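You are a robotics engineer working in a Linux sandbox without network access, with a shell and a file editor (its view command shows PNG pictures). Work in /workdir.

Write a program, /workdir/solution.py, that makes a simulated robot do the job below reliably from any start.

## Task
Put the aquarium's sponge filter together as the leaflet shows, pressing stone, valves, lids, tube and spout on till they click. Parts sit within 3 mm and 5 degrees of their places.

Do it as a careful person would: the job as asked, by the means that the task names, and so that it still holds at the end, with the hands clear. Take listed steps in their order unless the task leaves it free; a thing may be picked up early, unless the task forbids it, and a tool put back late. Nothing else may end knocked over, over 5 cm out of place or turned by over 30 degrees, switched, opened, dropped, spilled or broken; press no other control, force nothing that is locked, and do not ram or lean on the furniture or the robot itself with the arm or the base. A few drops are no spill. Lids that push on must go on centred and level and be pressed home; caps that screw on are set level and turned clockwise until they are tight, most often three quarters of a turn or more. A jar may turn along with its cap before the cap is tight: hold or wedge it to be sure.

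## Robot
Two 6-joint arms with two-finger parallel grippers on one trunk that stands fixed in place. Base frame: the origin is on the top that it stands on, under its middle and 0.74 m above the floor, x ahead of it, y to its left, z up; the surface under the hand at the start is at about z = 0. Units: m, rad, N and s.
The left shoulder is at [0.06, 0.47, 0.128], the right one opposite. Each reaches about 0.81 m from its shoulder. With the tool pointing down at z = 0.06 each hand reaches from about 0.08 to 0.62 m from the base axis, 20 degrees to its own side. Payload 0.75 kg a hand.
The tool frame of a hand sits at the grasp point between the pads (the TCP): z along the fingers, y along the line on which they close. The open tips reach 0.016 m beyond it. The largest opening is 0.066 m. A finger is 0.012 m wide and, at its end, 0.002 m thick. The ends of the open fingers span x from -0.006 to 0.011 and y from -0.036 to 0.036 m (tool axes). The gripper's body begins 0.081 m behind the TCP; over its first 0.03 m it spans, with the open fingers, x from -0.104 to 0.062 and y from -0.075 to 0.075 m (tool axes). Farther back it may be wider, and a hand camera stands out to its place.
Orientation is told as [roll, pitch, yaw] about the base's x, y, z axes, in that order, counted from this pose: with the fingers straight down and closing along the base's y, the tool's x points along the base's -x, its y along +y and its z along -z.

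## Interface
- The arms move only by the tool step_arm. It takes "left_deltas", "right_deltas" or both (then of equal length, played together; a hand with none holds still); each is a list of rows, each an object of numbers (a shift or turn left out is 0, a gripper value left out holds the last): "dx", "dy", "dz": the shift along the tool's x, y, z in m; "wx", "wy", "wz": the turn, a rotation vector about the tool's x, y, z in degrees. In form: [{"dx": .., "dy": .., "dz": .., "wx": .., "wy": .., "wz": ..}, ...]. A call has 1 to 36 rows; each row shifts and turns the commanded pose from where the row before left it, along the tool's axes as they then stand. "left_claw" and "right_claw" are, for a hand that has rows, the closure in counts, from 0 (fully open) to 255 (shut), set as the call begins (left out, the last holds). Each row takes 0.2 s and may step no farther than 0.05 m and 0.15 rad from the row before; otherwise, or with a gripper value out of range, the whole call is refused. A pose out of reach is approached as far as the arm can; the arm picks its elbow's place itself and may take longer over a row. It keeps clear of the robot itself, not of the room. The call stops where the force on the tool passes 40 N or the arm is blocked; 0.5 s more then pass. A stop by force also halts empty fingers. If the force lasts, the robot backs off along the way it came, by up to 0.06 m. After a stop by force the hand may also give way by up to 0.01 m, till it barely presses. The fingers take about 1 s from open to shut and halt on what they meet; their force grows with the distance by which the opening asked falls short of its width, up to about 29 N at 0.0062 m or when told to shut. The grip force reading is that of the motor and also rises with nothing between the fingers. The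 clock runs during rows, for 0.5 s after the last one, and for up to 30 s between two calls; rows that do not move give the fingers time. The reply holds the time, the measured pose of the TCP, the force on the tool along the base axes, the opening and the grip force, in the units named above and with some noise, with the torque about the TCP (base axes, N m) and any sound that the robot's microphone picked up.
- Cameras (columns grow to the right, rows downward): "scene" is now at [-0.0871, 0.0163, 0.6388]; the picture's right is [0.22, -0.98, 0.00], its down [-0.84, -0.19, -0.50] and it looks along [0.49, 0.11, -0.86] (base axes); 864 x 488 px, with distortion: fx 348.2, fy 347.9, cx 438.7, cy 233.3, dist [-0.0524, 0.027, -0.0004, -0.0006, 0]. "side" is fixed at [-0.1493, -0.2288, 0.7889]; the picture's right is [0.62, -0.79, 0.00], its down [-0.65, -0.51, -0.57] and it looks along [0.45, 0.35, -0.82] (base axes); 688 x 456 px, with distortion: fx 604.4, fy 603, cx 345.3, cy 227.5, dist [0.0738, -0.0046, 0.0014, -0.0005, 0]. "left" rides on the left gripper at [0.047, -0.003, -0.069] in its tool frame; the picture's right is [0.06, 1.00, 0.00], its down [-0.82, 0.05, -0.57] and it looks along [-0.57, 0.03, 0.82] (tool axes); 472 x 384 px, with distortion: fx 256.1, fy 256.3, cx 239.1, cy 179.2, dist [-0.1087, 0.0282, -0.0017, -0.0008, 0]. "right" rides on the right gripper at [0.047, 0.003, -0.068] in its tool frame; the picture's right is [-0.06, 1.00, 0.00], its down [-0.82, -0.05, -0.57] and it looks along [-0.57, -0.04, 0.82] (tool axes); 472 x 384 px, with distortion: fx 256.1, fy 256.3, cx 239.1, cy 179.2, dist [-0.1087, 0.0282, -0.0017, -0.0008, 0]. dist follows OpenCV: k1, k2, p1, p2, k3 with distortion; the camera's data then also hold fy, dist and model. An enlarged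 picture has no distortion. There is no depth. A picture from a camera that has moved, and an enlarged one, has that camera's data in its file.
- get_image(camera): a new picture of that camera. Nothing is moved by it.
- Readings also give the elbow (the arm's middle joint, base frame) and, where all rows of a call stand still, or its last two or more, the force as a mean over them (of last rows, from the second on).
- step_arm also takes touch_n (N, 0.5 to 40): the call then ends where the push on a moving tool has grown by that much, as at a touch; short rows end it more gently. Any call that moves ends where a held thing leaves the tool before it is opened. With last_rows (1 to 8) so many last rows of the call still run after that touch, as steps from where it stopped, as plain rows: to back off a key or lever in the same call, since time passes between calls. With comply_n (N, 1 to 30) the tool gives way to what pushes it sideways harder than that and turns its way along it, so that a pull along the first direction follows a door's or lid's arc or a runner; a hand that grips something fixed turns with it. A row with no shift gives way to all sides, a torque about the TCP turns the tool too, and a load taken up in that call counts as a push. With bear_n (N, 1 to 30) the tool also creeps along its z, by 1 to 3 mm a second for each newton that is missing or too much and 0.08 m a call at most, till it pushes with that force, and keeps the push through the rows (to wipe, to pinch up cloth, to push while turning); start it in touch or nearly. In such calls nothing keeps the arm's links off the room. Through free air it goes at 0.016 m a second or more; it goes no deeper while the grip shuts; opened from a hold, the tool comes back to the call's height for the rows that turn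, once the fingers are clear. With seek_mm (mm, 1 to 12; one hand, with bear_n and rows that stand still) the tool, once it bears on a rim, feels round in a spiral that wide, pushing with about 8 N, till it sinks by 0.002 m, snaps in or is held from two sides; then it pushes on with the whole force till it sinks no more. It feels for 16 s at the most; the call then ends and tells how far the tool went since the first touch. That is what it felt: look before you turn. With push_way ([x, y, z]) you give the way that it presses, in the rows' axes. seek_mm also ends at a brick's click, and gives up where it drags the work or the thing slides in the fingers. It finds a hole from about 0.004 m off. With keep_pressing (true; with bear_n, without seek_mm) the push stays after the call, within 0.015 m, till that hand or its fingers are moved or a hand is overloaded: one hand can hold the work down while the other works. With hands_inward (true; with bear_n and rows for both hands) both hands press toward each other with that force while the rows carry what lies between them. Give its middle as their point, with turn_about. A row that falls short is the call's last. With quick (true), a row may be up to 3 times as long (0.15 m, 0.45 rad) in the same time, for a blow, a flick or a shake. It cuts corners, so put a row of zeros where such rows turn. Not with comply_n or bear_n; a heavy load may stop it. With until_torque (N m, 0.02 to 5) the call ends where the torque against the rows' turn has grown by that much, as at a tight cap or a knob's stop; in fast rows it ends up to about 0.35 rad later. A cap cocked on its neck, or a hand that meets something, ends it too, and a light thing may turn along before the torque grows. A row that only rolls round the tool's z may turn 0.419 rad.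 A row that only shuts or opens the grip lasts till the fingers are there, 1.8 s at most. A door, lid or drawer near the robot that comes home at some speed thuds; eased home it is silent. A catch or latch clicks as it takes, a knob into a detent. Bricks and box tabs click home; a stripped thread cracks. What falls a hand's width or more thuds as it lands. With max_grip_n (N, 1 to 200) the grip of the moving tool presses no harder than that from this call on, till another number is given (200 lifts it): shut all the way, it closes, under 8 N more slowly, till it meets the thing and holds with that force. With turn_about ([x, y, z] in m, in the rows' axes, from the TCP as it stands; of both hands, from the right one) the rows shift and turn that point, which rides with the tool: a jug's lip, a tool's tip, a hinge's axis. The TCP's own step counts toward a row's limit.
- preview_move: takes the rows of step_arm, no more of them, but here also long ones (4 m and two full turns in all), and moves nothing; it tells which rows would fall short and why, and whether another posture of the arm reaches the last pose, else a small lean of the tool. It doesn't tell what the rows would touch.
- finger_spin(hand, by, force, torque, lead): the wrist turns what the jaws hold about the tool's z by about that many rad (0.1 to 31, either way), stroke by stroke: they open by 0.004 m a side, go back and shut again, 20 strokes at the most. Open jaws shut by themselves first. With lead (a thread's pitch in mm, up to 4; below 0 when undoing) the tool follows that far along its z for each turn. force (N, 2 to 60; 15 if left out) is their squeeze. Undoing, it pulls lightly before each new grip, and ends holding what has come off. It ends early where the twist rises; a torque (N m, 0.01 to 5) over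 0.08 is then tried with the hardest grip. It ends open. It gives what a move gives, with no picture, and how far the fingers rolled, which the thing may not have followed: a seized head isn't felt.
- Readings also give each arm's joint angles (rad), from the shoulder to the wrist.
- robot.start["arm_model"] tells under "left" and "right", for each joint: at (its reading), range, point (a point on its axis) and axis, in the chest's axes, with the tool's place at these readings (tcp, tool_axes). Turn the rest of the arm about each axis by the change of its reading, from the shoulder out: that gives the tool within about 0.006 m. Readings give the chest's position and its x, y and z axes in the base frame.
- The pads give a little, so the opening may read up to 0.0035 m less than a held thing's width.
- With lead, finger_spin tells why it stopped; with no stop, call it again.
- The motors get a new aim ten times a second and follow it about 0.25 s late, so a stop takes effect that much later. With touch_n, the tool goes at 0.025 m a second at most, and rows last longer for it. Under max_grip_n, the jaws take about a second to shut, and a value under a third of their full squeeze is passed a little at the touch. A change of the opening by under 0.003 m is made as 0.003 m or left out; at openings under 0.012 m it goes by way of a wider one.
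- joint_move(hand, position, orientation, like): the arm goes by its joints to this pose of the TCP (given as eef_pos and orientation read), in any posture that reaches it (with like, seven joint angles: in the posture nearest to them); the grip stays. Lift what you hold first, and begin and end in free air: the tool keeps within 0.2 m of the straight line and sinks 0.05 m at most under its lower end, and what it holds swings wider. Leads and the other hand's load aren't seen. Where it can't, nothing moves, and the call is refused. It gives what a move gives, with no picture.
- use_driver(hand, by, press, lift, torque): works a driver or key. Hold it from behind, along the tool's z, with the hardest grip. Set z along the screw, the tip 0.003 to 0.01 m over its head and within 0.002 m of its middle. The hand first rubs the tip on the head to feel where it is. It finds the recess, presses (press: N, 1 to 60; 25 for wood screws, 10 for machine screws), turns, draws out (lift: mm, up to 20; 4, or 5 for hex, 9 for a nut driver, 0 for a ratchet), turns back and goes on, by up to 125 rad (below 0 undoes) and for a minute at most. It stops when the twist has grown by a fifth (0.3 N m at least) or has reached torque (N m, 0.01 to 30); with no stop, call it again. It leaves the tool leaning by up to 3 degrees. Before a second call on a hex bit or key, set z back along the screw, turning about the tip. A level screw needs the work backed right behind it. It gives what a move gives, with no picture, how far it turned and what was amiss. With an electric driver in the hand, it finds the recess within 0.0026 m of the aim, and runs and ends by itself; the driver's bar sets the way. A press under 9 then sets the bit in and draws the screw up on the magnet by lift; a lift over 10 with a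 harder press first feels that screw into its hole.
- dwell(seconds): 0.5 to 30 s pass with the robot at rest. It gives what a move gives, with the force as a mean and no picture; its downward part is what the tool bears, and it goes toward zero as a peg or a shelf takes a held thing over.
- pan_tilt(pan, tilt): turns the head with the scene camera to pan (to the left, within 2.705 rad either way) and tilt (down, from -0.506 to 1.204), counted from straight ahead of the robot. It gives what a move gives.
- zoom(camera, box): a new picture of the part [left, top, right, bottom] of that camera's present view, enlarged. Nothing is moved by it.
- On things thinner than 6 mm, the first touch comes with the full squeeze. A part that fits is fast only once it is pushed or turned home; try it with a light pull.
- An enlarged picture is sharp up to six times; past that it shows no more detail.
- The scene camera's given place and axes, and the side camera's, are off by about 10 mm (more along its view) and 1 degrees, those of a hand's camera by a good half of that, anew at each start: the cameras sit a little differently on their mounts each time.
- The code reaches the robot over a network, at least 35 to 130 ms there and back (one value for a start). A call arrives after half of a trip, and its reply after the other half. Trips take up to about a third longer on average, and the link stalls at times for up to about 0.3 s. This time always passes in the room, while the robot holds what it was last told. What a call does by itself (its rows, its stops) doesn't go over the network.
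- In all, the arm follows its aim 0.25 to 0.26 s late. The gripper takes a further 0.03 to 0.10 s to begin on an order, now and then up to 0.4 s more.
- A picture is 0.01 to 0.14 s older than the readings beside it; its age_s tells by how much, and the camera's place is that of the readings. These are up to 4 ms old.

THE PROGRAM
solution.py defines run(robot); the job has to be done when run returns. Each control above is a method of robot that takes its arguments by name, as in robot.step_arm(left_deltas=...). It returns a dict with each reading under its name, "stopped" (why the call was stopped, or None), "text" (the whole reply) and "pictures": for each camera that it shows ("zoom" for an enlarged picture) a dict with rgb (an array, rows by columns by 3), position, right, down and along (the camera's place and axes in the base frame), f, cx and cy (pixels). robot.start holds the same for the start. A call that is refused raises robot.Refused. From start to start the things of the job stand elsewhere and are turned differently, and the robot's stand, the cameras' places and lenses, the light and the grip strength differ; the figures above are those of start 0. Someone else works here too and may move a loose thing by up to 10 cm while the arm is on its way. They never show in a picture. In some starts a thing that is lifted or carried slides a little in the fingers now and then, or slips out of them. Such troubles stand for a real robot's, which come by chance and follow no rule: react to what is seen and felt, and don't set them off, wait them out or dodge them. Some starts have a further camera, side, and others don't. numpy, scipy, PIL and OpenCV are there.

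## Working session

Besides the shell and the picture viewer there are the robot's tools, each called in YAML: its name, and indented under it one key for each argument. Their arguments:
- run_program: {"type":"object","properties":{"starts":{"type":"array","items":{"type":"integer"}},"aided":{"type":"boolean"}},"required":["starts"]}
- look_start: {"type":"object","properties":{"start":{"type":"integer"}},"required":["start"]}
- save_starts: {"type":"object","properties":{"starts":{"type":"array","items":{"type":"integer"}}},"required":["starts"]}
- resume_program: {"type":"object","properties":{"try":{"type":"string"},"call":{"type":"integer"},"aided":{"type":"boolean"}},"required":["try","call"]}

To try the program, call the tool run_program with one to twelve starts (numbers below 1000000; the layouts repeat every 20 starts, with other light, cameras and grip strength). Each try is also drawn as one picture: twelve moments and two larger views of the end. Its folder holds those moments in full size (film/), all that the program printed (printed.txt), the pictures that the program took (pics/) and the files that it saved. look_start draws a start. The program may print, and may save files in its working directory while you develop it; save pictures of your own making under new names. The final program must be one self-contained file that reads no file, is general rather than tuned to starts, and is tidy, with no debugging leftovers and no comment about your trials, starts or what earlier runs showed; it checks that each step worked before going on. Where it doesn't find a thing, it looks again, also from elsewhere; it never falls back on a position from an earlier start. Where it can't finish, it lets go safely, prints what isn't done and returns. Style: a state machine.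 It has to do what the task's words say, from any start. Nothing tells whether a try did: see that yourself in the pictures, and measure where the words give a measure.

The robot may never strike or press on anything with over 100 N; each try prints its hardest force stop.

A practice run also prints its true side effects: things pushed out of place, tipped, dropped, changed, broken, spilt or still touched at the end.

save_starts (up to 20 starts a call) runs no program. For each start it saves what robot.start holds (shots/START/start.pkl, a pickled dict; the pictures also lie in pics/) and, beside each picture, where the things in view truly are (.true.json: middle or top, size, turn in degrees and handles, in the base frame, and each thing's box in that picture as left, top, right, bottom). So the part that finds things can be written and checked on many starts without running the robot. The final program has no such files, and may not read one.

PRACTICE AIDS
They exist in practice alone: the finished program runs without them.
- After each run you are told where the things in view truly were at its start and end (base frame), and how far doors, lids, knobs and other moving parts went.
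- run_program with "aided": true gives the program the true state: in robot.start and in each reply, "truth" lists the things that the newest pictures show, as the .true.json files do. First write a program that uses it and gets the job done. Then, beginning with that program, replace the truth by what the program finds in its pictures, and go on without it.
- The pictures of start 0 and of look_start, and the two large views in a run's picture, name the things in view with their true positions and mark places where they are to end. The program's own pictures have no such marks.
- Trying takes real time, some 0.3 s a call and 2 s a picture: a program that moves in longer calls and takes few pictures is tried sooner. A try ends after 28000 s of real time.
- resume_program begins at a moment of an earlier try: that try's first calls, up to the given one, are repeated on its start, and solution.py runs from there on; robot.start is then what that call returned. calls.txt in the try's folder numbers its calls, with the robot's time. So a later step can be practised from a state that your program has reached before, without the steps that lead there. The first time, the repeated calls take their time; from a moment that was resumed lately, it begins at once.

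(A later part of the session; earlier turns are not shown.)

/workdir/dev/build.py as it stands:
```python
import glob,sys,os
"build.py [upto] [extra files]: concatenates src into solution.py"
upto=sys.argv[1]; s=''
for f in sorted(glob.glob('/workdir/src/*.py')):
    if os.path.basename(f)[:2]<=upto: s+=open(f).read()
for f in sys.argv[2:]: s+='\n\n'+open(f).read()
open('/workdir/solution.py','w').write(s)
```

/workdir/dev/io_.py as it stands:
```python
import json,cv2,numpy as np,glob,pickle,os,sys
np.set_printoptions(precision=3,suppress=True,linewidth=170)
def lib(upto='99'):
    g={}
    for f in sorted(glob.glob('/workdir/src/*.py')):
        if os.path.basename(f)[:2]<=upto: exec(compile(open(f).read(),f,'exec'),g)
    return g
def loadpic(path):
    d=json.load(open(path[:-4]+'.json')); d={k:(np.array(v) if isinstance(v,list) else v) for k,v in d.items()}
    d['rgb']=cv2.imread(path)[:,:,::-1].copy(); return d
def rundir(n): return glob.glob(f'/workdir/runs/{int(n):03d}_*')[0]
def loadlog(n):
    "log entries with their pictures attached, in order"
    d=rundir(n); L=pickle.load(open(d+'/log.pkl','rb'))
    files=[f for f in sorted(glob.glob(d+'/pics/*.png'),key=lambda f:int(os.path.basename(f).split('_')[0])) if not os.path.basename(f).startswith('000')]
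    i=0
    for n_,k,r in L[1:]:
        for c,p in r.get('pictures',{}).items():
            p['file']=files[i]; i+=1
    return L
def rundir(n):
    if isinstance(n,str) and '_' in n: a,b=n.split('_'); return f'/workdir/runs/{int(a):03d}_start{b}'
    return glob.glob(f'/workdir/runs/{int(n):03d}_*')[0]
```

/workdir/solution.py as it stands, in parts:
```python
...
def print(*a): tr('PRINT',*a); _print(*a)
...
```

run_program:
  starts: [67,68]
  aided: true

```text
start 67: the program ran to its end; ended at 1749 s after 1256 calls; force stops 0; side effects: none; picture: runs/025_start67/film.png
truly, at the start (base frame, m): weighted filter foot middle [0.221, 0.133, 0.019], turned -162.0 degrees; ceramic block middle [0.365, 0.173, 0.018], turned 125.0 degrees; black coarse sponge middle [0.341, 0.322, 0.037], turned -106.0 degrees; ceramic block middle [0.307, -0.002, 0.022], turned -91.0 degrees; blue fine sponge middle [0.363, -0.053, 0.037], turned -91.0 degrees; strainer lid middle [0.293, 0.408, 0.052], turned -87.0 degrees; strainer lid middle [0.312, -0.119, 0.052], turned -91.0 degrees; air stone middle [0.221, 0.408, 0.019], turned -87.0 degrees; lift tube middle [0.241, -0.019, 0.074], turned -91.0 degrees; outlet spout middle [0.231, -0.099, 0.028], turned -91.0 degrees; air valve middle [0.221, 0.346, 0.021], turned -87.0 degrees; check valve middle [0.227, 0.284, 0.023], turned -87.0 degrees; rinsing tray middle [0.301, -0.06, 0.011], turned -91.0 degrees; filter leaflet middle [0.592, 0.065, 0.133], turned -90.0 degrees; small parts tray middle [0.284, 0.349, 0.006], turned -87.0 degrees
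truly, at the end (base frame, m): weighted filter foot middle [0.22, 0.133, 0.019], turned -162.0 degrees; ceramic block middle [0.272, 0.15, 0.03], turned 157.0 degrees; black coarse sponge middle [0.271, 0.151, 0.086], turned -162.0 degrees; ceramic block middle [0.169, 0.115, 0.03], turned -166.0 degrees; blue fine sponge middle [0.169, 0.117, 0.086], turned -15.0 degrees; strainer lid middle [0.272, 0.15, 0.078], turned -99.0 degrees; strainer lid middle [0.169, 0.116, 0.078], turned -16.0 degrees; air stone middle [0.22, 0.133, 0.041], turned 135.0 degrees; lift tube middle [0.22, 0.133, 0.096], turned -1.0 degrees; outlet spout middle [0.218, 0.141, 0.176], turned -162.0 degrees; air valve middle [0.209, 0.167, 0.041], turned -162.0 degrees; check valve middle [0.21, 0.165, 0.069], turned -45.0 degrees; green soccer jersey middle [0.153, 0.826, 0.032], its own corners (two of the hem, then the upper outer ends) [[0.161, 0.808, 0.021], [0.167, 0.829, 0.001], [0.093, 0.845, 0.001], [0.257, 0.85, 0.007]], the middle of its top edge [0.156, 0.888, 0.001], 19% lying open; small parts tray middle [0.282, 0.351, 0.006], turned -87.0 degrees
Setback: the foot is not where it was
Setback: the foot is not where it was
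Setback: the foot is not where it was
Setback: the foot is not where it was
Setback: the foot is not where it was
Setback: the foot is not where it was
Setback: the foot is not where it was
Setback: the foot is not where it was
Setback: the foot is not where it was

start 68: the program ran to its end; ended at 1640 s after 1057 calls; force stops 0; side effects: none; picture: runs/025_start68/film.png
truly, at the start (base frame, m): weighted filter foot middle [0.293, 0.105, 0.019], turned -1.0 degrees; ceramic block middle [0.366, 0.22, 0.018], turned -62.0 degrees; black coarse sponge middle [0.307, 0.326, 0.037], turned -103.0 degrees; ceramic block middle [0.309, -0.026, 0.022], turned -93.0 degrees; blue fine sponge middle [0.363, -0.079, 0.037], turned -93.0 degrees; strainer lid middle [0.312, 0.402, 0.052], turned -93.0 degrees; strainer lid middle [0.31, -0.142, 0.052], turned -93.0 degrees; air stone middle [0.24, 0.409, 0.019], turned -93.0 degrees; lift tube middle [0.243, -0.041, 0.074], turned -93.0 degrees; outlet spout middle [0.23, -0.12, 0.028], turned -93.0 degrees; air valve middle [0.234, 0.347, 0.021], turned -93.0 degrees; check valve middle [0.234, 0.285, 0.023], turned -93.0 degrees; rinsing tray middle [0.301, -0.084, 0.011], turned -93.0 degrees; filter leaflet middle [0.599, 0.087, 0.133], turned -90.0 degrees; small parts tray middle [0.297, 0.345, 0.006], turned -93.0 degrees
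truly, at the end (base frame, m): weighted filter foot middle [0.293, 0.105, 0.019], turned -1.0 degrees; ceramic block middle [0.347, 0.103, 0.03], turned -128.0 degrees; black coarse sponge middle [0.239, 0.106, 0.086], turned -106.0 degrees; ceramic block middle [0.239, 0.107, 0.03], turned -108.0 degrees; blue fine sponge middle [0.346, 0.103, 0.086], turned -46.0 degrees; strainer lid middle [0.239, 0.106, 0.078], turned -77.0 degrees; strainer lid middle [0.347, 0.103, 0.078], turned -46.0 degrees; air stone middle [0.293, 0.105, 0.041], turned -120.0 degrees; lift tube middle [0.293, 0.105, 0.096], turned 164.0 degrees; outlet spout middle [0.293, 0.096, 0.176], turned -1.0 degrees; air valve middle [0.292, 0.069, 0.041], turned -2.0 degrees; check valve middle [0.292, 0.072, 0.069], turned -106.0 degrees; green soccer jersey middle [0.153, 0.826, 0.032], its own corners (two of the hem, then the upper outer ends) [[0.161, 0.808, 0.021], [0.167, 0.829, 0.001], [0.093, 0.845, 0.001], [0.257, 0.85, 0.007]], the middle of its top edge [0.156, 0.888, 0.001], 19% lying open; small parts tray middle [0.296, 0.346, 0.006], turned -93.0 degrees
Setback: the foot is not where it was
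Setback: the foot is not where it was
Setback: the ceramic block is not where it was
Setback: the left arm was stopped: stopped in row 5 (left hand): the held thing left the tool; the commanded pose is now the measured one
Setback: the foot is not where it was
Setback: the foot is not where it was
Setback: the foot is not where it was
Setback: the foot is not where it was
Setback: the foot is not where it was
```

```bash
cd /workdir; n=$(grep -n "left the tool" runs/025_start68/trace.txt | head -1 | cut -d: -f1); sed -n "$((n-3)),$((n+60))p" runs/025_start68/trace.txt | grep -v " obs" | cut -c1-170 | head -22; (cd dev; python3 verdict.py 25); python3 dev/build.py 99; cp solution.py bak/final_026.py; cp -r src bak/src_026; grep -nE "open\(|pickle|truth|ROBOT|trace" solution.py; python3 -c "
import importlib.util as u; s=u.spec_from_file_location('s','solution.py'); m=u.module_from_spec(s); s.loader.exec_module(m); print(m.run)"; rm -rf __pycache__
```

```text
   settle -> True (2) tip [317.45 193.24  41.92] F [-0.4  0.1 -6. ] gap 61.2  
   settle -> True (4) tip [316.84 193.9   28.42] F [ 2.7 -3.4 -3.7] gap 61.2  
   !! left [] stopped in row 5 (left hand): the held thing left the tool; the commanded pose is now the measured one
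PRINT Setback: the left arm was stopped: stopped in row 5 (left hand): the held thing left the tool; the commanded pose is now the measured one
== recover ceramic block t=459 call=273 mem=488
   spread -> None (1) tip [315.7  194.45  52.19] F [ 1.5 -0.6  0.4] gap 9.9  
== survey ceramic block t=464 call=276 mem=488
   travel -> None (2) tip [255.46 659.65 263.8 ] F [-0.8  1.2 -5.5] gap 9.9  
   find ceramic block True [266.99 232.58  21.02] -157 tilt 90 142s 0.70/0.92 0.67/0.94 0.56/1.00 T(253,224,b-1,tilt90,yaw112)
== choose ceramic block t=472 call=288 mem=488
== examine ceramic block t=472 call=288 mem=488
   travel -> None (2) tip [218.05 224.25 170.87] F [ 1.9 -0.1  4.4] gap 9.9  
   spread -> None (1) tip [217.66 224.02 170.17] F [ 0.7 -0.4  3.1] gap 66.1  
   find ceramic block True [266.94 233.63  20.96] -157 tilt 90 3s 0.79/0.98 0.78/0.98 0.78/0.98 T(253,224,b-1,tilt90,yaw112)
   travel -> None (2) tip [257.54 658.6  258.56] F [-4.3 -6.  -6.7] gap 66.1  
== choose ceramic block t=524 call=296 mem=488
   plan ceramic block left take -30/0 (-4.4) leave -45/0 (-7.8) spot None 1s
== fetch ceramic block t=524 call=296 mem=488
   travel -> None (2) tip [305.12 -11.63 170.66] F [-2.8  9.2 -2.5] gap 66.1  
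   spread -> None (1) tip [304.81 -12.16 170.57] F [-0.5  4.9 -0.6] gap 61.2  
   travel -> None (1) tip [311.93 -23.03  43.48] F [ 1.3 -3.8  4. ] gap 61.2  
   settle -> True (1) tip [308.62 -22.2   42.93] F [-1.   2.5 -0.3] gap 61.2  
025_start67 11 off 1.4 black coarse sponge tilt 0 yaw 0 {'filte': (0, 0), 'rinsi': (2, 0), 'small': (3, 0), 'weigh': (1, 0), 'green': (0, 0)}
025_start68 11 off 1.5 blue fine sponge tilt 0 yaw 1 {'filte': (0, 0), 'rinsi': (1, 0), 'small': (1, 0), 'weigh': (0, 0), 'green': (0, 0)}
995:    """An unknown small twist between a reading and the truth."""
<function run at 0x7fd6a1afb1a0>
```

run_program:
  starts: [111,112,113,114,115,116,117,118,119,109]

```text
start 111: the program ran to its end; ended at 1102 s after 753 calls; force stops 0; side effects: none; picture: runs/026_start111/film.png
truly, at the start (base frame, m): weighted filter foot middle [0.242, 0.105, 0.019], turned -158.0 degrees; ceramic block middle [0.295, 0.292, 0.022], turned -90.0 degrees; black coarse sponge middle [0.352, 0.342, 0.037], turned -90.0 degrees; ceramic block middle [0.305, -0.037, 0.022], turned -90.0 degrees; blue fine sponge middle [0.362, -0.087, 0.037], turned -90.0 degrees; strainer lid middle [0.303, 0.408, 0.052], turned -90.0 degrees; strainer lid middle [0.312, -0.153, 0.052], turned -90.0 degrees; air stone middle [0.231, 0.413, 0.019], turned -90.0 degrees; lift tube middle [0.24, -0.055, 0.074], turned -90.0 degrees; outlet spout middle [0.231, -0.135, 0.028], turned -90.0 degrees; air valve middle [0.228, 0.351, 0.021], turned -90.0 degrees; check valve middle [0.23, 0.289, 0.023], turned -90.0 degrees; rinsing tray middle [0.3, -0.095, 0.011], turned -90.0 degrees; filter leaflet middle [0.597, 0.201, 0.133], turned -76.0 degrees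; small parts tray middle [0.291, 0.351, 0.006], turned -90.0 degrees
truly, at the end (base frame, m): weighted filter foot middle [0.242, 0.106, 0.019], turned -157.0 degrees; ceramic block middle [0.292, 0.127, 0.03], turned -135.0 degrees; black coarse sponge middle [0.292, 0.127, 0.086], turned -105.0 degrees; ceramic block middle [0.192, 0.086, 0.03], turned -164.0 degrees; blue fine sponge middle [0.193, 0.084, 0.086], turned -44.0 degrees; strainer lid middle [0.292, 0.127, 0.078], turned -120.0 degrees; strainer lid middle [0.193, 0.085, 0.078], turned 168.0 degrees; air stone middle [0.242, 0.106, 0.041], turned -106.0 degrees; lift tube middle [0.242, 0.106, 0.096], turned -150.0 degrees; outlet spout middle [0.239, 0.114, 0.176], turned -158.0 degrees; air valve middle [0.229, 0.139, 0.041], turned -157.0 degrees; check valve middle [0.23, 0.136, 0.069], turned -105.0 degrees; green soccer jersey middle [0.153, 0.826, 0.032], its own corners (two of the hem, then the upper outer ends) [[0.161, 0.808, 0.021], [0.167, 0.829, 0.001], [0.093, 0.845, 0.001], [0.257, 0.85, 0.007]], the middle of its top edge [0.156, 0.888, 0.001], 19% lying open; small parts tray middle [0.29, 0.351, 0.006], turned -90.0 degrees

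start 112: the program ran to its end; ended at 1673 s after 1074 calls; force stops 0; side effects: none; picture: runs/026_start112/film.png
truly, at the start (base frame, m): weighted filter foot middle [0.17, 0.06, 0.019], turned -4.0 degrees; ceramic block middle [0.35, 0.078, 0.018], turned -91.0 degrees; black coarse sponge middle [0.312, 0.297, 0.037], turned -90.0 degrees; ceramic block middle [0.255, -0.087, 0.022], turned -90.0 degrees; blue fine sponge middle [0.312, -0.137, 0.037], turned -90.0 degrees; strainer lid middle [0.262, 0.363, 0.052], turned -90.0 degrees; strainer lid middle [0.262, -0.203, 0.052], turned -90.0 degrees; air stone middle [0.19, 0.367, 0.019], turned -90.0 degrees; lift tube middle [0.19, -0.105, 0.074], turned -90.0 degrees; outlet spout middle [0.181, -0.185, 0.028], turned -90.0 degrees; air valve middle [0.187, 0.305, 0.021], turned -90.0 degrees; check valve middle [0.19, 0.243, 0.023], turned -90.0 degrees; rinsing tray middle [0.25, -0.145, 0.011], turned -90.0 degrees; filter leaflet middle [0.564, 0.122, 0.133], turned -95.0 degrees; small parts tray middle [0.25, 0.305, 0.006], turned -90.0 degrees
truly, at the end (base frame, m): weighted filter foot middle [0.17, 0.06, 0.019], turned -4.0 degrees; ceramic block middle [0.35, 0.078, 0.018], turned -91.0 degrees; black coarse sponge middle [0.311, 0.298, 0.037], turned -90.0 degrees; ceramic block middle [0.255, -0.087, 0.022], turned -90.0 degrees; blue fine sponge middle [0.312, -0.137, 0.037], turned -90.0 degrees; strainer lid middle [0.261, 0.364, 0.052], turned -90.0 degrees; strainer lid middle [0.262, -0.203, 0.052], turned -90.0 degrees; air stone middle [0.17, 0.06, 0.041], turned -120.0 degrees; lift tube middle [0.19, -0.105, 0.074], turned -90.0 degrees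; outlet spout middle [0.181, -0.185, 0.028], turned -90.0 degrees; air valve middle [0.171, 0.09, 0.029], turned 176.0 degrees; check valve middle [0.189, 0.244, 0.023], turned -90.0 degrees; green soccer jersey middle [0.103, 0.776, 0.032], its own corners (two of the hem, then the upper outer ends) [[0.111, 0.758, 0.021], [0.117, 0.779, 0.001], [0.042, 0.795, 0.001], [0.207, 0.8, 0.007]], the middle of its top edge [0.106, 0.838, 0.001], 19% lying open; small parts tray middle [0.249, 0.306, 0.006], turned -90.0 degrees
Setback: the air valve does not go home
Setback: the air valve does not go home
Setback: the air valve does not go home
Setback: the air valve does not go home
Setback: the air valve does not go home
Setback: the air valve does not go home
Setback: the air valve does not go home
Setback: the air valve does not go home
Setback: the air valve is not where it seemed to be
Setback: the air valve is not where it seemed to be
Setback: the air valve is not where it seemed to be
Setback: the right arm finds no free way
Not done: air valve
Not done: check valve
Not done: ceramic block
Not done: ceramic block
Not done: strainer lid
Not done: strainer lid
Not done: black sponge
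Not done: blue sponge
Not done: lift tube
Not done: spout

start 113: the program ran to its end; ended at 1043 s after 787 calls; force stops 0; side effects: none; picture: runs/026_start113/film.png
truly, at the start (base frame, m): weighted filter foot middle [0.247, 0.132, 0.019], turned -152.0 degrees; ceramic block middle [0.392, 0.138, 0.018], turned -58.0 degrees; black coarse sponge middle [0.341, 0.329, 0.037], turned -99.0 degrees; ceramic block middle [0.305, -0.037, 0.022], turned -90.0 degrees; blue fine sponge middle [0.362, -0.087, 0.037], turned -90.0 degrees; strainer lid middle [0.302, 0.402, 0.052], turned -99.0 degrees; strainer lid middle [0.312, -0.153, 0.052], turned -90.0 degrees; air stone middle [0.232, 0.418, 0.019], turned -99.0 degrees; lift tube middle [0.24, -0.055, 0.074], turned -90.0 degrees; outlet spout middle [0.231, -0.135, 0.028], turned -90.0 degrees; air valve middle [0.219, 0.357, 0.021], turned -99.0 degrees; check valve middle [0.212, 0.295, 0.023], turned -99.0 degrees; rinsing tray middle [0.3, -0.095, 0.011], turned -90.0 degrees; small parts tray middle [0.281, 0.347, 0.006], turned -99.0 degrees; filter leaflet middle [0.615, 0.221, 0.133], turned -82.0 degrees
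truly, at the end (base frame, m): weighted filter foot middle [0.247, 0.132, 0.019], turned -151.0 degrees; ceramic block middle [0.294, 0.159, 0.03], turned -43.0 degrees; black coarse sponge middle [0.294, 0.158, 0.086], turned -111.0 degrees; ceramic block middle [0.199, 0.106, 0.03], turned -165.0 degrees; blue fine sponge middle [0.199, 0.106, 0.086], turned -16.0 degrees; strainer lid middle [0.294, 0.158, 0.078], turned -128.0 degrees; strainer lid middle [0.199, 0.107, 0.078], turned -30.0 degrees; air stone middle [0.247, 0.132, 0.041], turned 166.0 degrees; lift tube middle [0.247, 0.132, 0.096], turned 45.0 degrees; outlet spout middle [0.243, 0.14, 0.176], turned -151.0 degrees; air valve middle [0.23, 0.164, 0.041], turned -151.0 degrees; check valve middle [0.231, 0.161, 0.069], turned -91.0 degrees; green soccer jersey middle [0.152, 0.826, 0.032], its own corners (two of the hem, then the upper outer ends) [[0.161, 0.808, 0.021], [0.167, 0.829, 0.001], [0.092, 0.845, 0.001], [0.257, 0.85, 0.007]], the middle of its top edge [0.156, 0.888, 0.001], 19% lying open; small parts tray middle [0.28, 0.348, 0.006], turned -99.0 degrees

start 114: the program ran to its end; ended at 1207 s after 896 calls; force stops 0; side effects: none; picture: runs/026_start114/film.png
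truly, at the start (base frame, m): weighted filter foot middle [0.319, 0.085, 0.019], turned 174.0 degrees; ceramic block middle [0.366, 0.19, 0.018], turned 120.0 degrees; black coarse sponge middle [0.346, 0.332, 0.037], turned 61.0 degrees; ceramic block middle [0.305, -0.037, 0.022], turned -90.0 degrees; blue fine sponge middle [0.362, -0.087, 0.037], turned -90.0 degrees; strainer lid middle [0.312, 0.413, 0.052], turned -90.0 degrees; strainer lid middle [0.312, -0.153, 0.052], turned -90.0 degrees; air stone middle [0.24, 0.417, 0.019], turned -90.0 degrees; lift tube middle [0.24, -0.055, 0.074], turned -90.0 degrees; outlet spout middle [0.231, -0.135, 0.028], turned -90.0 degrees; air valve middle [0.237, 0.355, 0.021], turned -90.0 degrees; check valve middle [0.24, 0.293, 0.023], turned -90.0 degrees; rinsing tray middle [0.3, -0.095, 0.011], turned -90.0 degrees; filter leaflet middle [0.627, 0.002, 0.133], turned -85.0 degrees; small parts tray middle [0.3, 0.355, 0.006], turned -90.0 degrees
truly, at the end (base frame, m): weighted filter foot middle [0.319, 0.086, 0.019], turned 174.0 degrees; ceramic block middle [0.372, 0.081, 0.03], turned 136.0 degrees; black coarse sponge middle [0.372, 0.081, 0.086], turned 46.0 degrees; ceramic block middle [0.266, 0.091, 0.03], turned -74.0 degrees; blue fine sponge middle [0.265, 0.092, 0.086], turned -15.0 degrees; strainer lid middle [0.373, 0.081, 0.078], turned -104.0 degrees; strainer lid middle [0.265, 0.091, 0.078], turned -30.0 degrees; air stone middle [0.319, 0.086, 0.041], turned -150.0 degrees; lift tube middle [0.319, 0.086, 0.096], turned -45.0 degrees; outlet spout middle [0.32, 0.094, 0.176], turned 174.0 degrees; air valve middle [0.322, 0.121, 0.041], turned 174.0 degrees; check valve middle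 [0.322, 0.119, 0.069], turned -89.0 degrees; green soccer jersey middle [0.153, 0.826, 0.032], its own corners (two of the hem, then the upper outer ends) [[0.161, 0.808, 0.021], [0.167, 0.829, 0.001], [0.093, 0.845, 0.001], [0.257, 0.85, 0.007]], the middle of its top edge [0.156, 0.888, 0.001], 19% lying open; small parts tray middle [0.299, 0.356, 0.006], turned -91.0 degrees

start 115: the program ran to its end; ended at 1483 s after 1113 calls; force stops 0; side effects: none; picture: runs/026_start115/film.png
truly, at the start (base frame, m): weighted filter foot middle [0.342, 0.1, 0.019], turned 13.0 degrees; ceramic block middle [0.305, 0.297, 0.022], turned -90.0 degrees; black coarse sponge middle [0.362, 0.347, 0.037], turned -90.0 degrees; ceramic block middle [0.305, -0.037, 0.022], turned -90.0 degrees; blue fine sponge middle [0.362, -0.087, 0.037], turned -90.0 degrees; strainer lid middle [0.312, 0.413, 0.052], turned -90.0 degrees; strainer lid middle [0.312, -0.153, 0.052], turned -90.0 degrees; air stone middle [0.24, 0.417, 0.019], turned -90.0 degrees; lift tube middle [0.24, -0.055, 0.074], turned -90.0 degrees; outlet spout middle [0.231, -0.135, 0.028], turned -90.0 degrees; air valve middle [0.237, 0.355, 0.021], turned -90.0 degrees; check valve middle [0.24, 0.293, 0.023], turned -90.0 degrees; rinsing tray middle [0.3, -0.095, 0.011], turned -90.0 degrees; filter leaflet middle [0.574, 0.049, 0.133], turned -84.0 degrees; small parts tray middle [0.3, 0.355, 0.006], turned -90.0 degrees
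truly, at the end (base frame, m): weighted filter foot middle [0.341, 0.101, 0.019], turned 13.0 degrees; ceramic block middle [0.288, 0.09, 0.03], turned -136.0 degrees; black coarse sponge middle [0.288, 0.09, 0.086], turned -136.0 degrees; ceramic block middle [0.393, 0.114, 0.03], turned -75.0 degrees; blue fine sponge middle [0.393, 0.114, 0.086], turned -105.0 degrees; strainer lid middle [0.289, 0.089, 0.078], turned -104.0 degrees; strainer lid middle [0.394, 0.113, 0.078], turned -15.0 degrees; air stone middle [0.341, 0.101, 0.041], turned -2.0 degrees; lift tube middle [0.341, 0.101, 0.096], turned 45.0 degrees; outlet spout middle [0.343, 0.093, 0.176], turned 13.0 degrees; air valve middle [0.349, 0.066, 0.041], turned 12.0 degrees; check valve middle [0.348, 0.069, 0.069], turned -105.0 degrees; green soccer jersey middle [0.153, 0.826, 0.032], its own corners (two of the hem, then the upper outer ends) [[0.161, 0.808, 0.021], [0.167, 0.829, 0.001], [0.093, 0.845, 0.001], [0.257, 0.85, 0.007]], the middle of its top edge [0.156, 0.888, 0.001], 19% lying open; small parts tray middle [0.297, 0.357, 0.006], turned -90.0 degrees
Setback: the blue sponge is not where it was

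start 116: the program did not end by itself; ended at 14 s after 15 calls; force stops 0; side effects: none; picture: runs/026_start116/film.png
truly, at the start (base frame, m): weighted filter foot middle [0.191, 0.172, 0.019], turned -178.0 degrees; ceramic block middle [0.289, 0.292, 0.022], turned -92.0 degrees; black coarse sponge middle [0.347, 0.34, 0.037], turned -92.0 degrees; ceramic block middle [0.307, -0.043, 0.022], turned -91.0 degrees; blue fine sponge middle [0.363, -0.094, 0.037], turned -91.0 degrees; strainer lid middle [0.299, 0.407, 0.052], turned -92.0 degrees; strainer lid middle [0.312, -0.159, 0.052], turned -91.0 degrees; air stone middle [0.227, 0.413, 0.019], turned -92.0 degrees; lift tube middle [0.242, -0.06, 0.074], turned -91.0 degrees; outlet spout middle [0.232, -0.14, 0.028], turned -91.0 degrees; air valve middle [0.222, 0.352, 0.021], turned -92.0 degrees; check valve middle [0.223, 0.289, 0.023], turned -92.0 degrees; rinsing tray middle [0.301, -0.101, 0.011], turned -91.0 degrees; small parts tray middle [0.285, 0.35, 0.006], turned -92.0 degrees; filter leaflet middle [0.641, 0.048, 0.133], turned -91.0 degrees
truly, at the end (base frame, m): weighted filter foot middle [0.191, 0.172, 0.019], turned -178.0 degrees; ceramic block middle [0.289, 0.292, 0.022], turned -92.0 degrees; black coarse sponge middle [0.347, 0.34, 0.037], turned -92.0 degrees; ceramic block middle [0.307, -0.043, 0.022], turned -91.0 degrees; blue fine sponge middle [0.363, -0.094, 0.037], turned -91.0 degrees; strainer lid middle [0.299, 0.407, 0.052], turned -92.0 degrees; strainer lid middle [0.312, -0.159, 0.052], turned -91.0 degrees; air stone middle [0.227, 0.413, 0.019], turned -92.0 degrees; lift tube middle [0.242, -0.06, 0.074], turned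 -91.0 degrees; outlet spout middle [0.232, -0.14, 0.028], turned -91.0 degrees; air valve middle [0.222, 0.352, 0.021], turned -92.0 degrees; check valve middle [0.223, 0.289, 0.023], turned -92.0 degrees; green soccer jersey middle [0.153, 0.826, 0.032], its own corners (two of the hem, then the upper outer ends) [[0.161, 0.808, 0.021], [0.167, 0.829, 0.001], [0.093, 0.845, 0.001], [0.257, 0.85, 0.007]], the middle of its top edge [0.156, 0.888, 0.001], 19% lying open; small parts tray middle [0.285, 0.35, 0.006], turned -92.0 degrees

start 117: the program ran to its end; ended at 1244 s after 949 calls; force stops 0; side effects: none; picture: runs/026_start117/film.png
truly, at the start (base frame, m): weighted filter foot middle [0.239, 0.102, 0.019], turned -19.0 degrees; ceramic block middle [0.405, 0.164, 0.018], turned 145.0 degrees; black coarse sponge middle [0.278, 0.317, 0.037], turned 114.0 degrees; ceramic block middle [0.308, -0.032, 0.022], turned -93.0 degrees; blue fine sponge middle [0.362, -0.086, 0.037], turned -93.0 degrees; strainer lid middle [0.294, 0.398, 0.052], turned -94.0 degrees; strainer lid middle [0.308, -0.149, 0.052], turned -93.0 degrees; air stone middle [0.222, 0.408, 0.019], turned -94.0 degrees; lift tube middle [0.242, -0.047, 0.074], turned -93.0 degrees; outlet spout middle [0.228, -0.126, 0.028], turned -93.0 degrees; air valve middle [0.215, 0.346, 0.021], turned -94.0 degrees; check valve middle [0.213, 0.284, 0.023], turned -94.0 degrees; rinsing tray middle [0.299, -0.09, 0.011], turned -93.0 degrees; filter leaflet middle [0.592, 0.199, 0.133], turned -98.0 degrees; small parts tray middle [0.278, 0.342, 0.006], turned -94.0 degrees
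truly, at the end (base frame, m): weighted filter foot middle [0.239, 0.102, 0.019], turned -19.0 degrees; ceramic block middle [0.187, 0.12, 0.03], turned 115.0 degrees; black coarse sponge middle [0.188, 0.12, 0.086], turned 76.0 degrees; ceramic block middle [0.29, 0.084, 0.03], turned -92.0 degrees; blue fine sponge middle [0.29, 0.085, 0.086], turned -25.0 degrees; strainer lid middle [0.188, 0.12, 0.078], turned -155.0 degrees; strainer lid middle [0.29, 0.085, 0.078], turned -2.0 degrees; air stone middle [0.239, 0.102, 0.041], turned 166.0 degrees; lift tube middle [0.239, 0.102, 0.096], turned -34.0 degrees; outlet spout middle [0.236, 0.094, 0.176], turned -18.0 degrees; air valve middle [0.227, 0.068, 0.041], turned -18.0 degrees; check valve middle [0.228, 0.071, 0.069], turned 176.0 degrees; green soccer jersey middle [0.153, 0.826, 0.032], its own corners (two of the hem, then the upper outer ends) [[0.161, 0.808, 0.021], [0.167, 0.829, 0.001], [0.093, 0.845, 0.001], [0.257, 0.85, 0.007]], the middle of its top edge [0.156, 0.888, 0.001], 19% lying open; small parts tray middle [0.275, 0.343, 0.006], turned -95.0 degrees

start 118: the program ran to its end; ended at 1226 s after 894 calls; force stops 0; side effects: none; picture: runs/026_start118/film.png
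truly, at the start (base frame, m): weighted filter foot middle [0.278, 0.122, 0.019], turned 6.0 degrees; ceramic block middle [0.428, 0.18, 0.018], turned -151.0 degrees; black coarse sponge middle [0.362, 0.347, 0.037], turned -90.0 degrees; ceramic block middle [0.312, -0.021, 0.022], turned -93.0 degrees; blue fine sponge middle [0.367, -0.074, 0.037], turned -93.0 degrees; strainer lid middle [0.312, 0.413, 0.052], turned -90.0 degrees; strainer lid middle [0.314, -0.137, 0.052], turned -93.0 degrees; air stone middle [0.24, 0.417, 0.019], turned -90.0 degrees; lift tube middle [0.246, -0.036, 0.074], turned -93.0 degrees; outlet spout middle [0.234, -0.116, 0.028], turned -93.0 degrees; air valve middle [0.237, 0.355, 0.021], turned -90.0 degrees; check valve middle [0.24, 0.293, 0.023], turned -90.0 degrees; rinsing tray middle [0.304, -0.079, 0.011], turned -93.0 degrees; filter leaflet middle [0.601, 0.17, 0.133], turned -91.0 degrees; small parts tray middle [0.3, 0.355, 0.006], turned -90.0 degrees
truly, at the end (base frame, m): weighted filter foot middle [0.278, 0.122, 0.019], turned 6.0 degrees; ceramic block middle [0.224, 0.118, 0.03], turned -151.0 degrees; black coarse sponge middle [0.224, 0.117, 0.086], turned -121.0 degrees; ceramic block middle [0.331, 0.129, 0.03], turned -62.0 degrees; blue fine sponge middle [0.332, 0.129, 0.086], turned -16.0 degrees; strainer lid middle [0.224, 0.117, 0.078], turned -120.0 degrees; strainer lid middle [0.332, 0.128, 0.078], turned -33.0 degrees; air stone middle [0.278, 0.122, 0.041], turned -105.0 degrees; lift tube middle [0.278, 0.122, 0.096], turned -33.0 degrees; outlet spout middle [0.279, 0.114, 0.176], turned 6.0 degrees; air valve middle [0.282, 0.087, 0.041], turned 6.0 degrees; check valve middle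 [0.282, 0.09, 0.069], turned -105.0 degrees; green soccer jersey middle [0.153, 0.826, 0.032], its own corners (two of the hem, then the upper outer ends) [[0.161, 0.808, 0.021], [0.167, 0.829, 0.001], [0.093, 0.845, 0.001], [0.257, 0.85, 0.007]], the middle of its top edge [0.156, 0.888, 0.001], 19% lying open; small parts tray middle [0.299, 0.355, 0.006], turned -90.0 degrees

start 119: the program ran to its end; ended at 1615 s after 1171 calls; force stops 0; side effects: none; picture: runs/026_start119/film.png
truly, at the start (base frame, m): weighted filter foot middle [0.323, 0.081, 0.019], turned -91.0 degrees; ceramic block middle [0.418, 0.102, 0.018], turned -52.0 degrees; black coarse sponge middle [0.344, 0.251, 0.037], turned 10.0 degrees; ceramic block middle [0.305, -0.087, 0.022], turned -90.0 degrees; blue fine sponge middle [0.362, -0.137, 0.037], turned -90.0 degrees; strainer lid middle [0.312, 0.363, 0.052], turned -90.0 degrees; strainer lid middle [0.312, -0.203, 0.052], turned -90.0 degrees; air stone middle [0.24, 0.367, 0.019], turned -90.0 degrees; lift tube middle [0.24, -0.105, 0.074], turned -90.0 degrees; outlet spout middle [0.231, -0.185, 0.028], turned -90.0 degrees; air valve middle [0.237, 0.305, 0.021], turned -90.0 degrees; check valve middle [0.24, 0.243, 0.023], turned -90.0 degrees; rinsing tray middle [0.3, -0.145, 0.011], turned -90.0 degrees; filter leaflet middle [0.616, 0.016, 0.133], turned -86.0 degrees; small parts tray middle [0.3, 0.305, 0.006], turned -90.0 degrees
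truly, at the end (base frame, m): weighted filter foot middle [0.323, 0.081, 0.019], turned -91.0 degrees; ceramic block middle [0.324, 0.135, 0.03], turned -137.0 degrees; black coarse sponge middle [0.324, 0.135, 0.086], turned -8.0 degrees; ceramic block middle [0.321, 0.026, 0.03], turned -120.0 degrees; blue fine sponge middle [0.322, 0.027, 0.086], turned -30.0 degrees; strainer lid middle [0.324, 0.135, 0.078], turned -126.0 degrees; strainer lid middle [0.322, 0.027, 0.078], turned -74.0 degrees; air stone middle [0.323, 0.081, 0.041], turned -104.0 degrees; lift tube middle [0.323, 0.081, 0.096], turned -75.0 degrees; outlet spout middle [0.315, 0.081, 0.176], turned -92.0 degrees; air valve middle [0.287, 0.082, 0.041], turned -91.0 degrees; check valve middle [0.29, 0.082, 0.069], turned -95.0 degrees; green soccer jersey middle [0.153, 0.776, 0.032], its own corners (two of the hem, then the upper outer ends) [[0.161, 0.758, 0.021], [0.167, 0.779, 0.001], [0.092, 0.795, 0.001], [0.257, 0.8, 0.007]], the middle of its top edge [0.156, 0.838, 0.001], 19% lying open
Setback: the left arm was stopped: stopped in row 5 (left hand): the held thing left the tool; the commanded pose is now the measured one

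start 109: the program ran to its end; ended at 1174 s after 851 calls; force stops 0; side effects: none; picture: runs/026_start109/film.png
truly, at the start (base frame, m): weighted filter foot middle [0.223, 0.124, 0.019], turned 41.0 degrees; ceramic block middle [0.412, 0.143, 0.018], turned -26.0 degrees; black coarse sponge middle [0.308, 0.317, 0.037], turned 145.0 degrees; ceramic block middle [0.311, -0.028, 0.022], turned -91.0 degrees; blue fine sponge middle [0.367, -0.079, 0.037], turned -91.0 degrees; strainer lid middle [0.304, 0.405, 0.052], turned -95.0 degrees; strainer lid middle [0.316, -0.144, 0.052], turned -91.0 degrees; air stone middle [0.233, 0.416, 0.019], turned -95.0 degrees; lift tube middle [0.246, -0.045, 0.074], turned -91.0 degrees; outlet spout middle [0.236, -0.125, 0.028], turned -91.0 degrees; air valve middle [0.225, 0.355, 0.021], turned -95.0 degrees; check valve middle [0.221, 0.293, 0.023], turned -95.0 degrees; rinsing tray middle [0.305, -0.086, 0.011], turned -91.0 degrees; filter leaflet middle [0.618, 0.068, 0.133], turned -92.0 degrees; small parts tray middle [0.287, 0.349, 0.006], turned -95.0 degrees
truly, at the end (base frame, m): weighted filter foot middle [0.223, 0.124, 0.019], turned 41.0 degrees; ceramic block middle [0.182, 0.09, 0.03], turned -116.0 degrees; black coarse sponge middle [0.182, 0.09, 0.086], turned 89.0 degrees; ceramic block middle [0.264, 0.16, 0.03], turned -136.0 degrees; blue fine sponge middle [0.264, 0.159, 0.086], turned -104.0 degrees; strainer lid middle [0.182, 0.089, 0.078], turned -125.0 degrees; strainer lid middle [0.264, 0.159, 0.078], turned -16.0 degrees; air stone middle [0.223, 0.124, 0.041], turned -146.0 degrees; lift tube middle [0.223, 0.124, 0.096], turned -136.0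 degrees; outlet spout middle [0.228, 0.118, 0.176], turned 40.0 degrees; air valve middle [0.246, 0.097, 0.041], turned 41.0 degrees; check valve middle [0.244, 0.099, 0.069], turned -126.0 degrees; green soccer jersey middle [0.153, 0.826, 0.032], its own corners (two of the hem, then the upper outer ends) [[0.161, 0.808, 0.021], [0.167, 0.829, 0.001], [0.093, 0.845, 0.001], [0.257, 0.85, 0.007]], the middle of its top edge [0.156, 0.888, 0.001], 19% lying open; small parts tray middle [0.284, 0.351, 0.006], turned -96.0 degrees
```

```bash
cd /workdir; ls runs/026_start116 runs/026_start116/pics | head -50; cat runs/026_start116/printed.txt; tail -5 runs/026_start116/calls.txt | cut -c1-200; dmesg 2>/dev/null | tail -3; free -m; cat /sys/fs/cgroup/memory.events 2>/dev/null
```

```text
runs/026_start116:
calls.txt
film
film.png
pics
printed.txt
solution.py

runs/026_start116/pics:
000_left.json
000_left.png
000_right.json
000_right.png
000_scene.json
000_scene.png
000_side.json
000_side.png
001_zoom.json
001_zoom.png
005_zoom.json
005_zoom.png
009_zoom.json
009_zoom.png
010_zoom.json
010_zoom.png
011_zoom.json
011_zoom.png
012_zoom.json
012_zoom.png
013_zoom.json
013_zoom.png
014_zoom.json
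014_zoom.png
015_zoom.json
015_zoom.png
016_zoom.json
016_zoom.png
017_zoom.json
017_zoom.png
11 13.6 s zoom
12 13.7 s zoom
13 13.8 s zoom
14 13.8 s zoom
15 13.9 s zoom
               total        used        free      shared  buff/cache   available
Mem:            3984         281        3776          13         100        3703
Swap:              0           0           0
```

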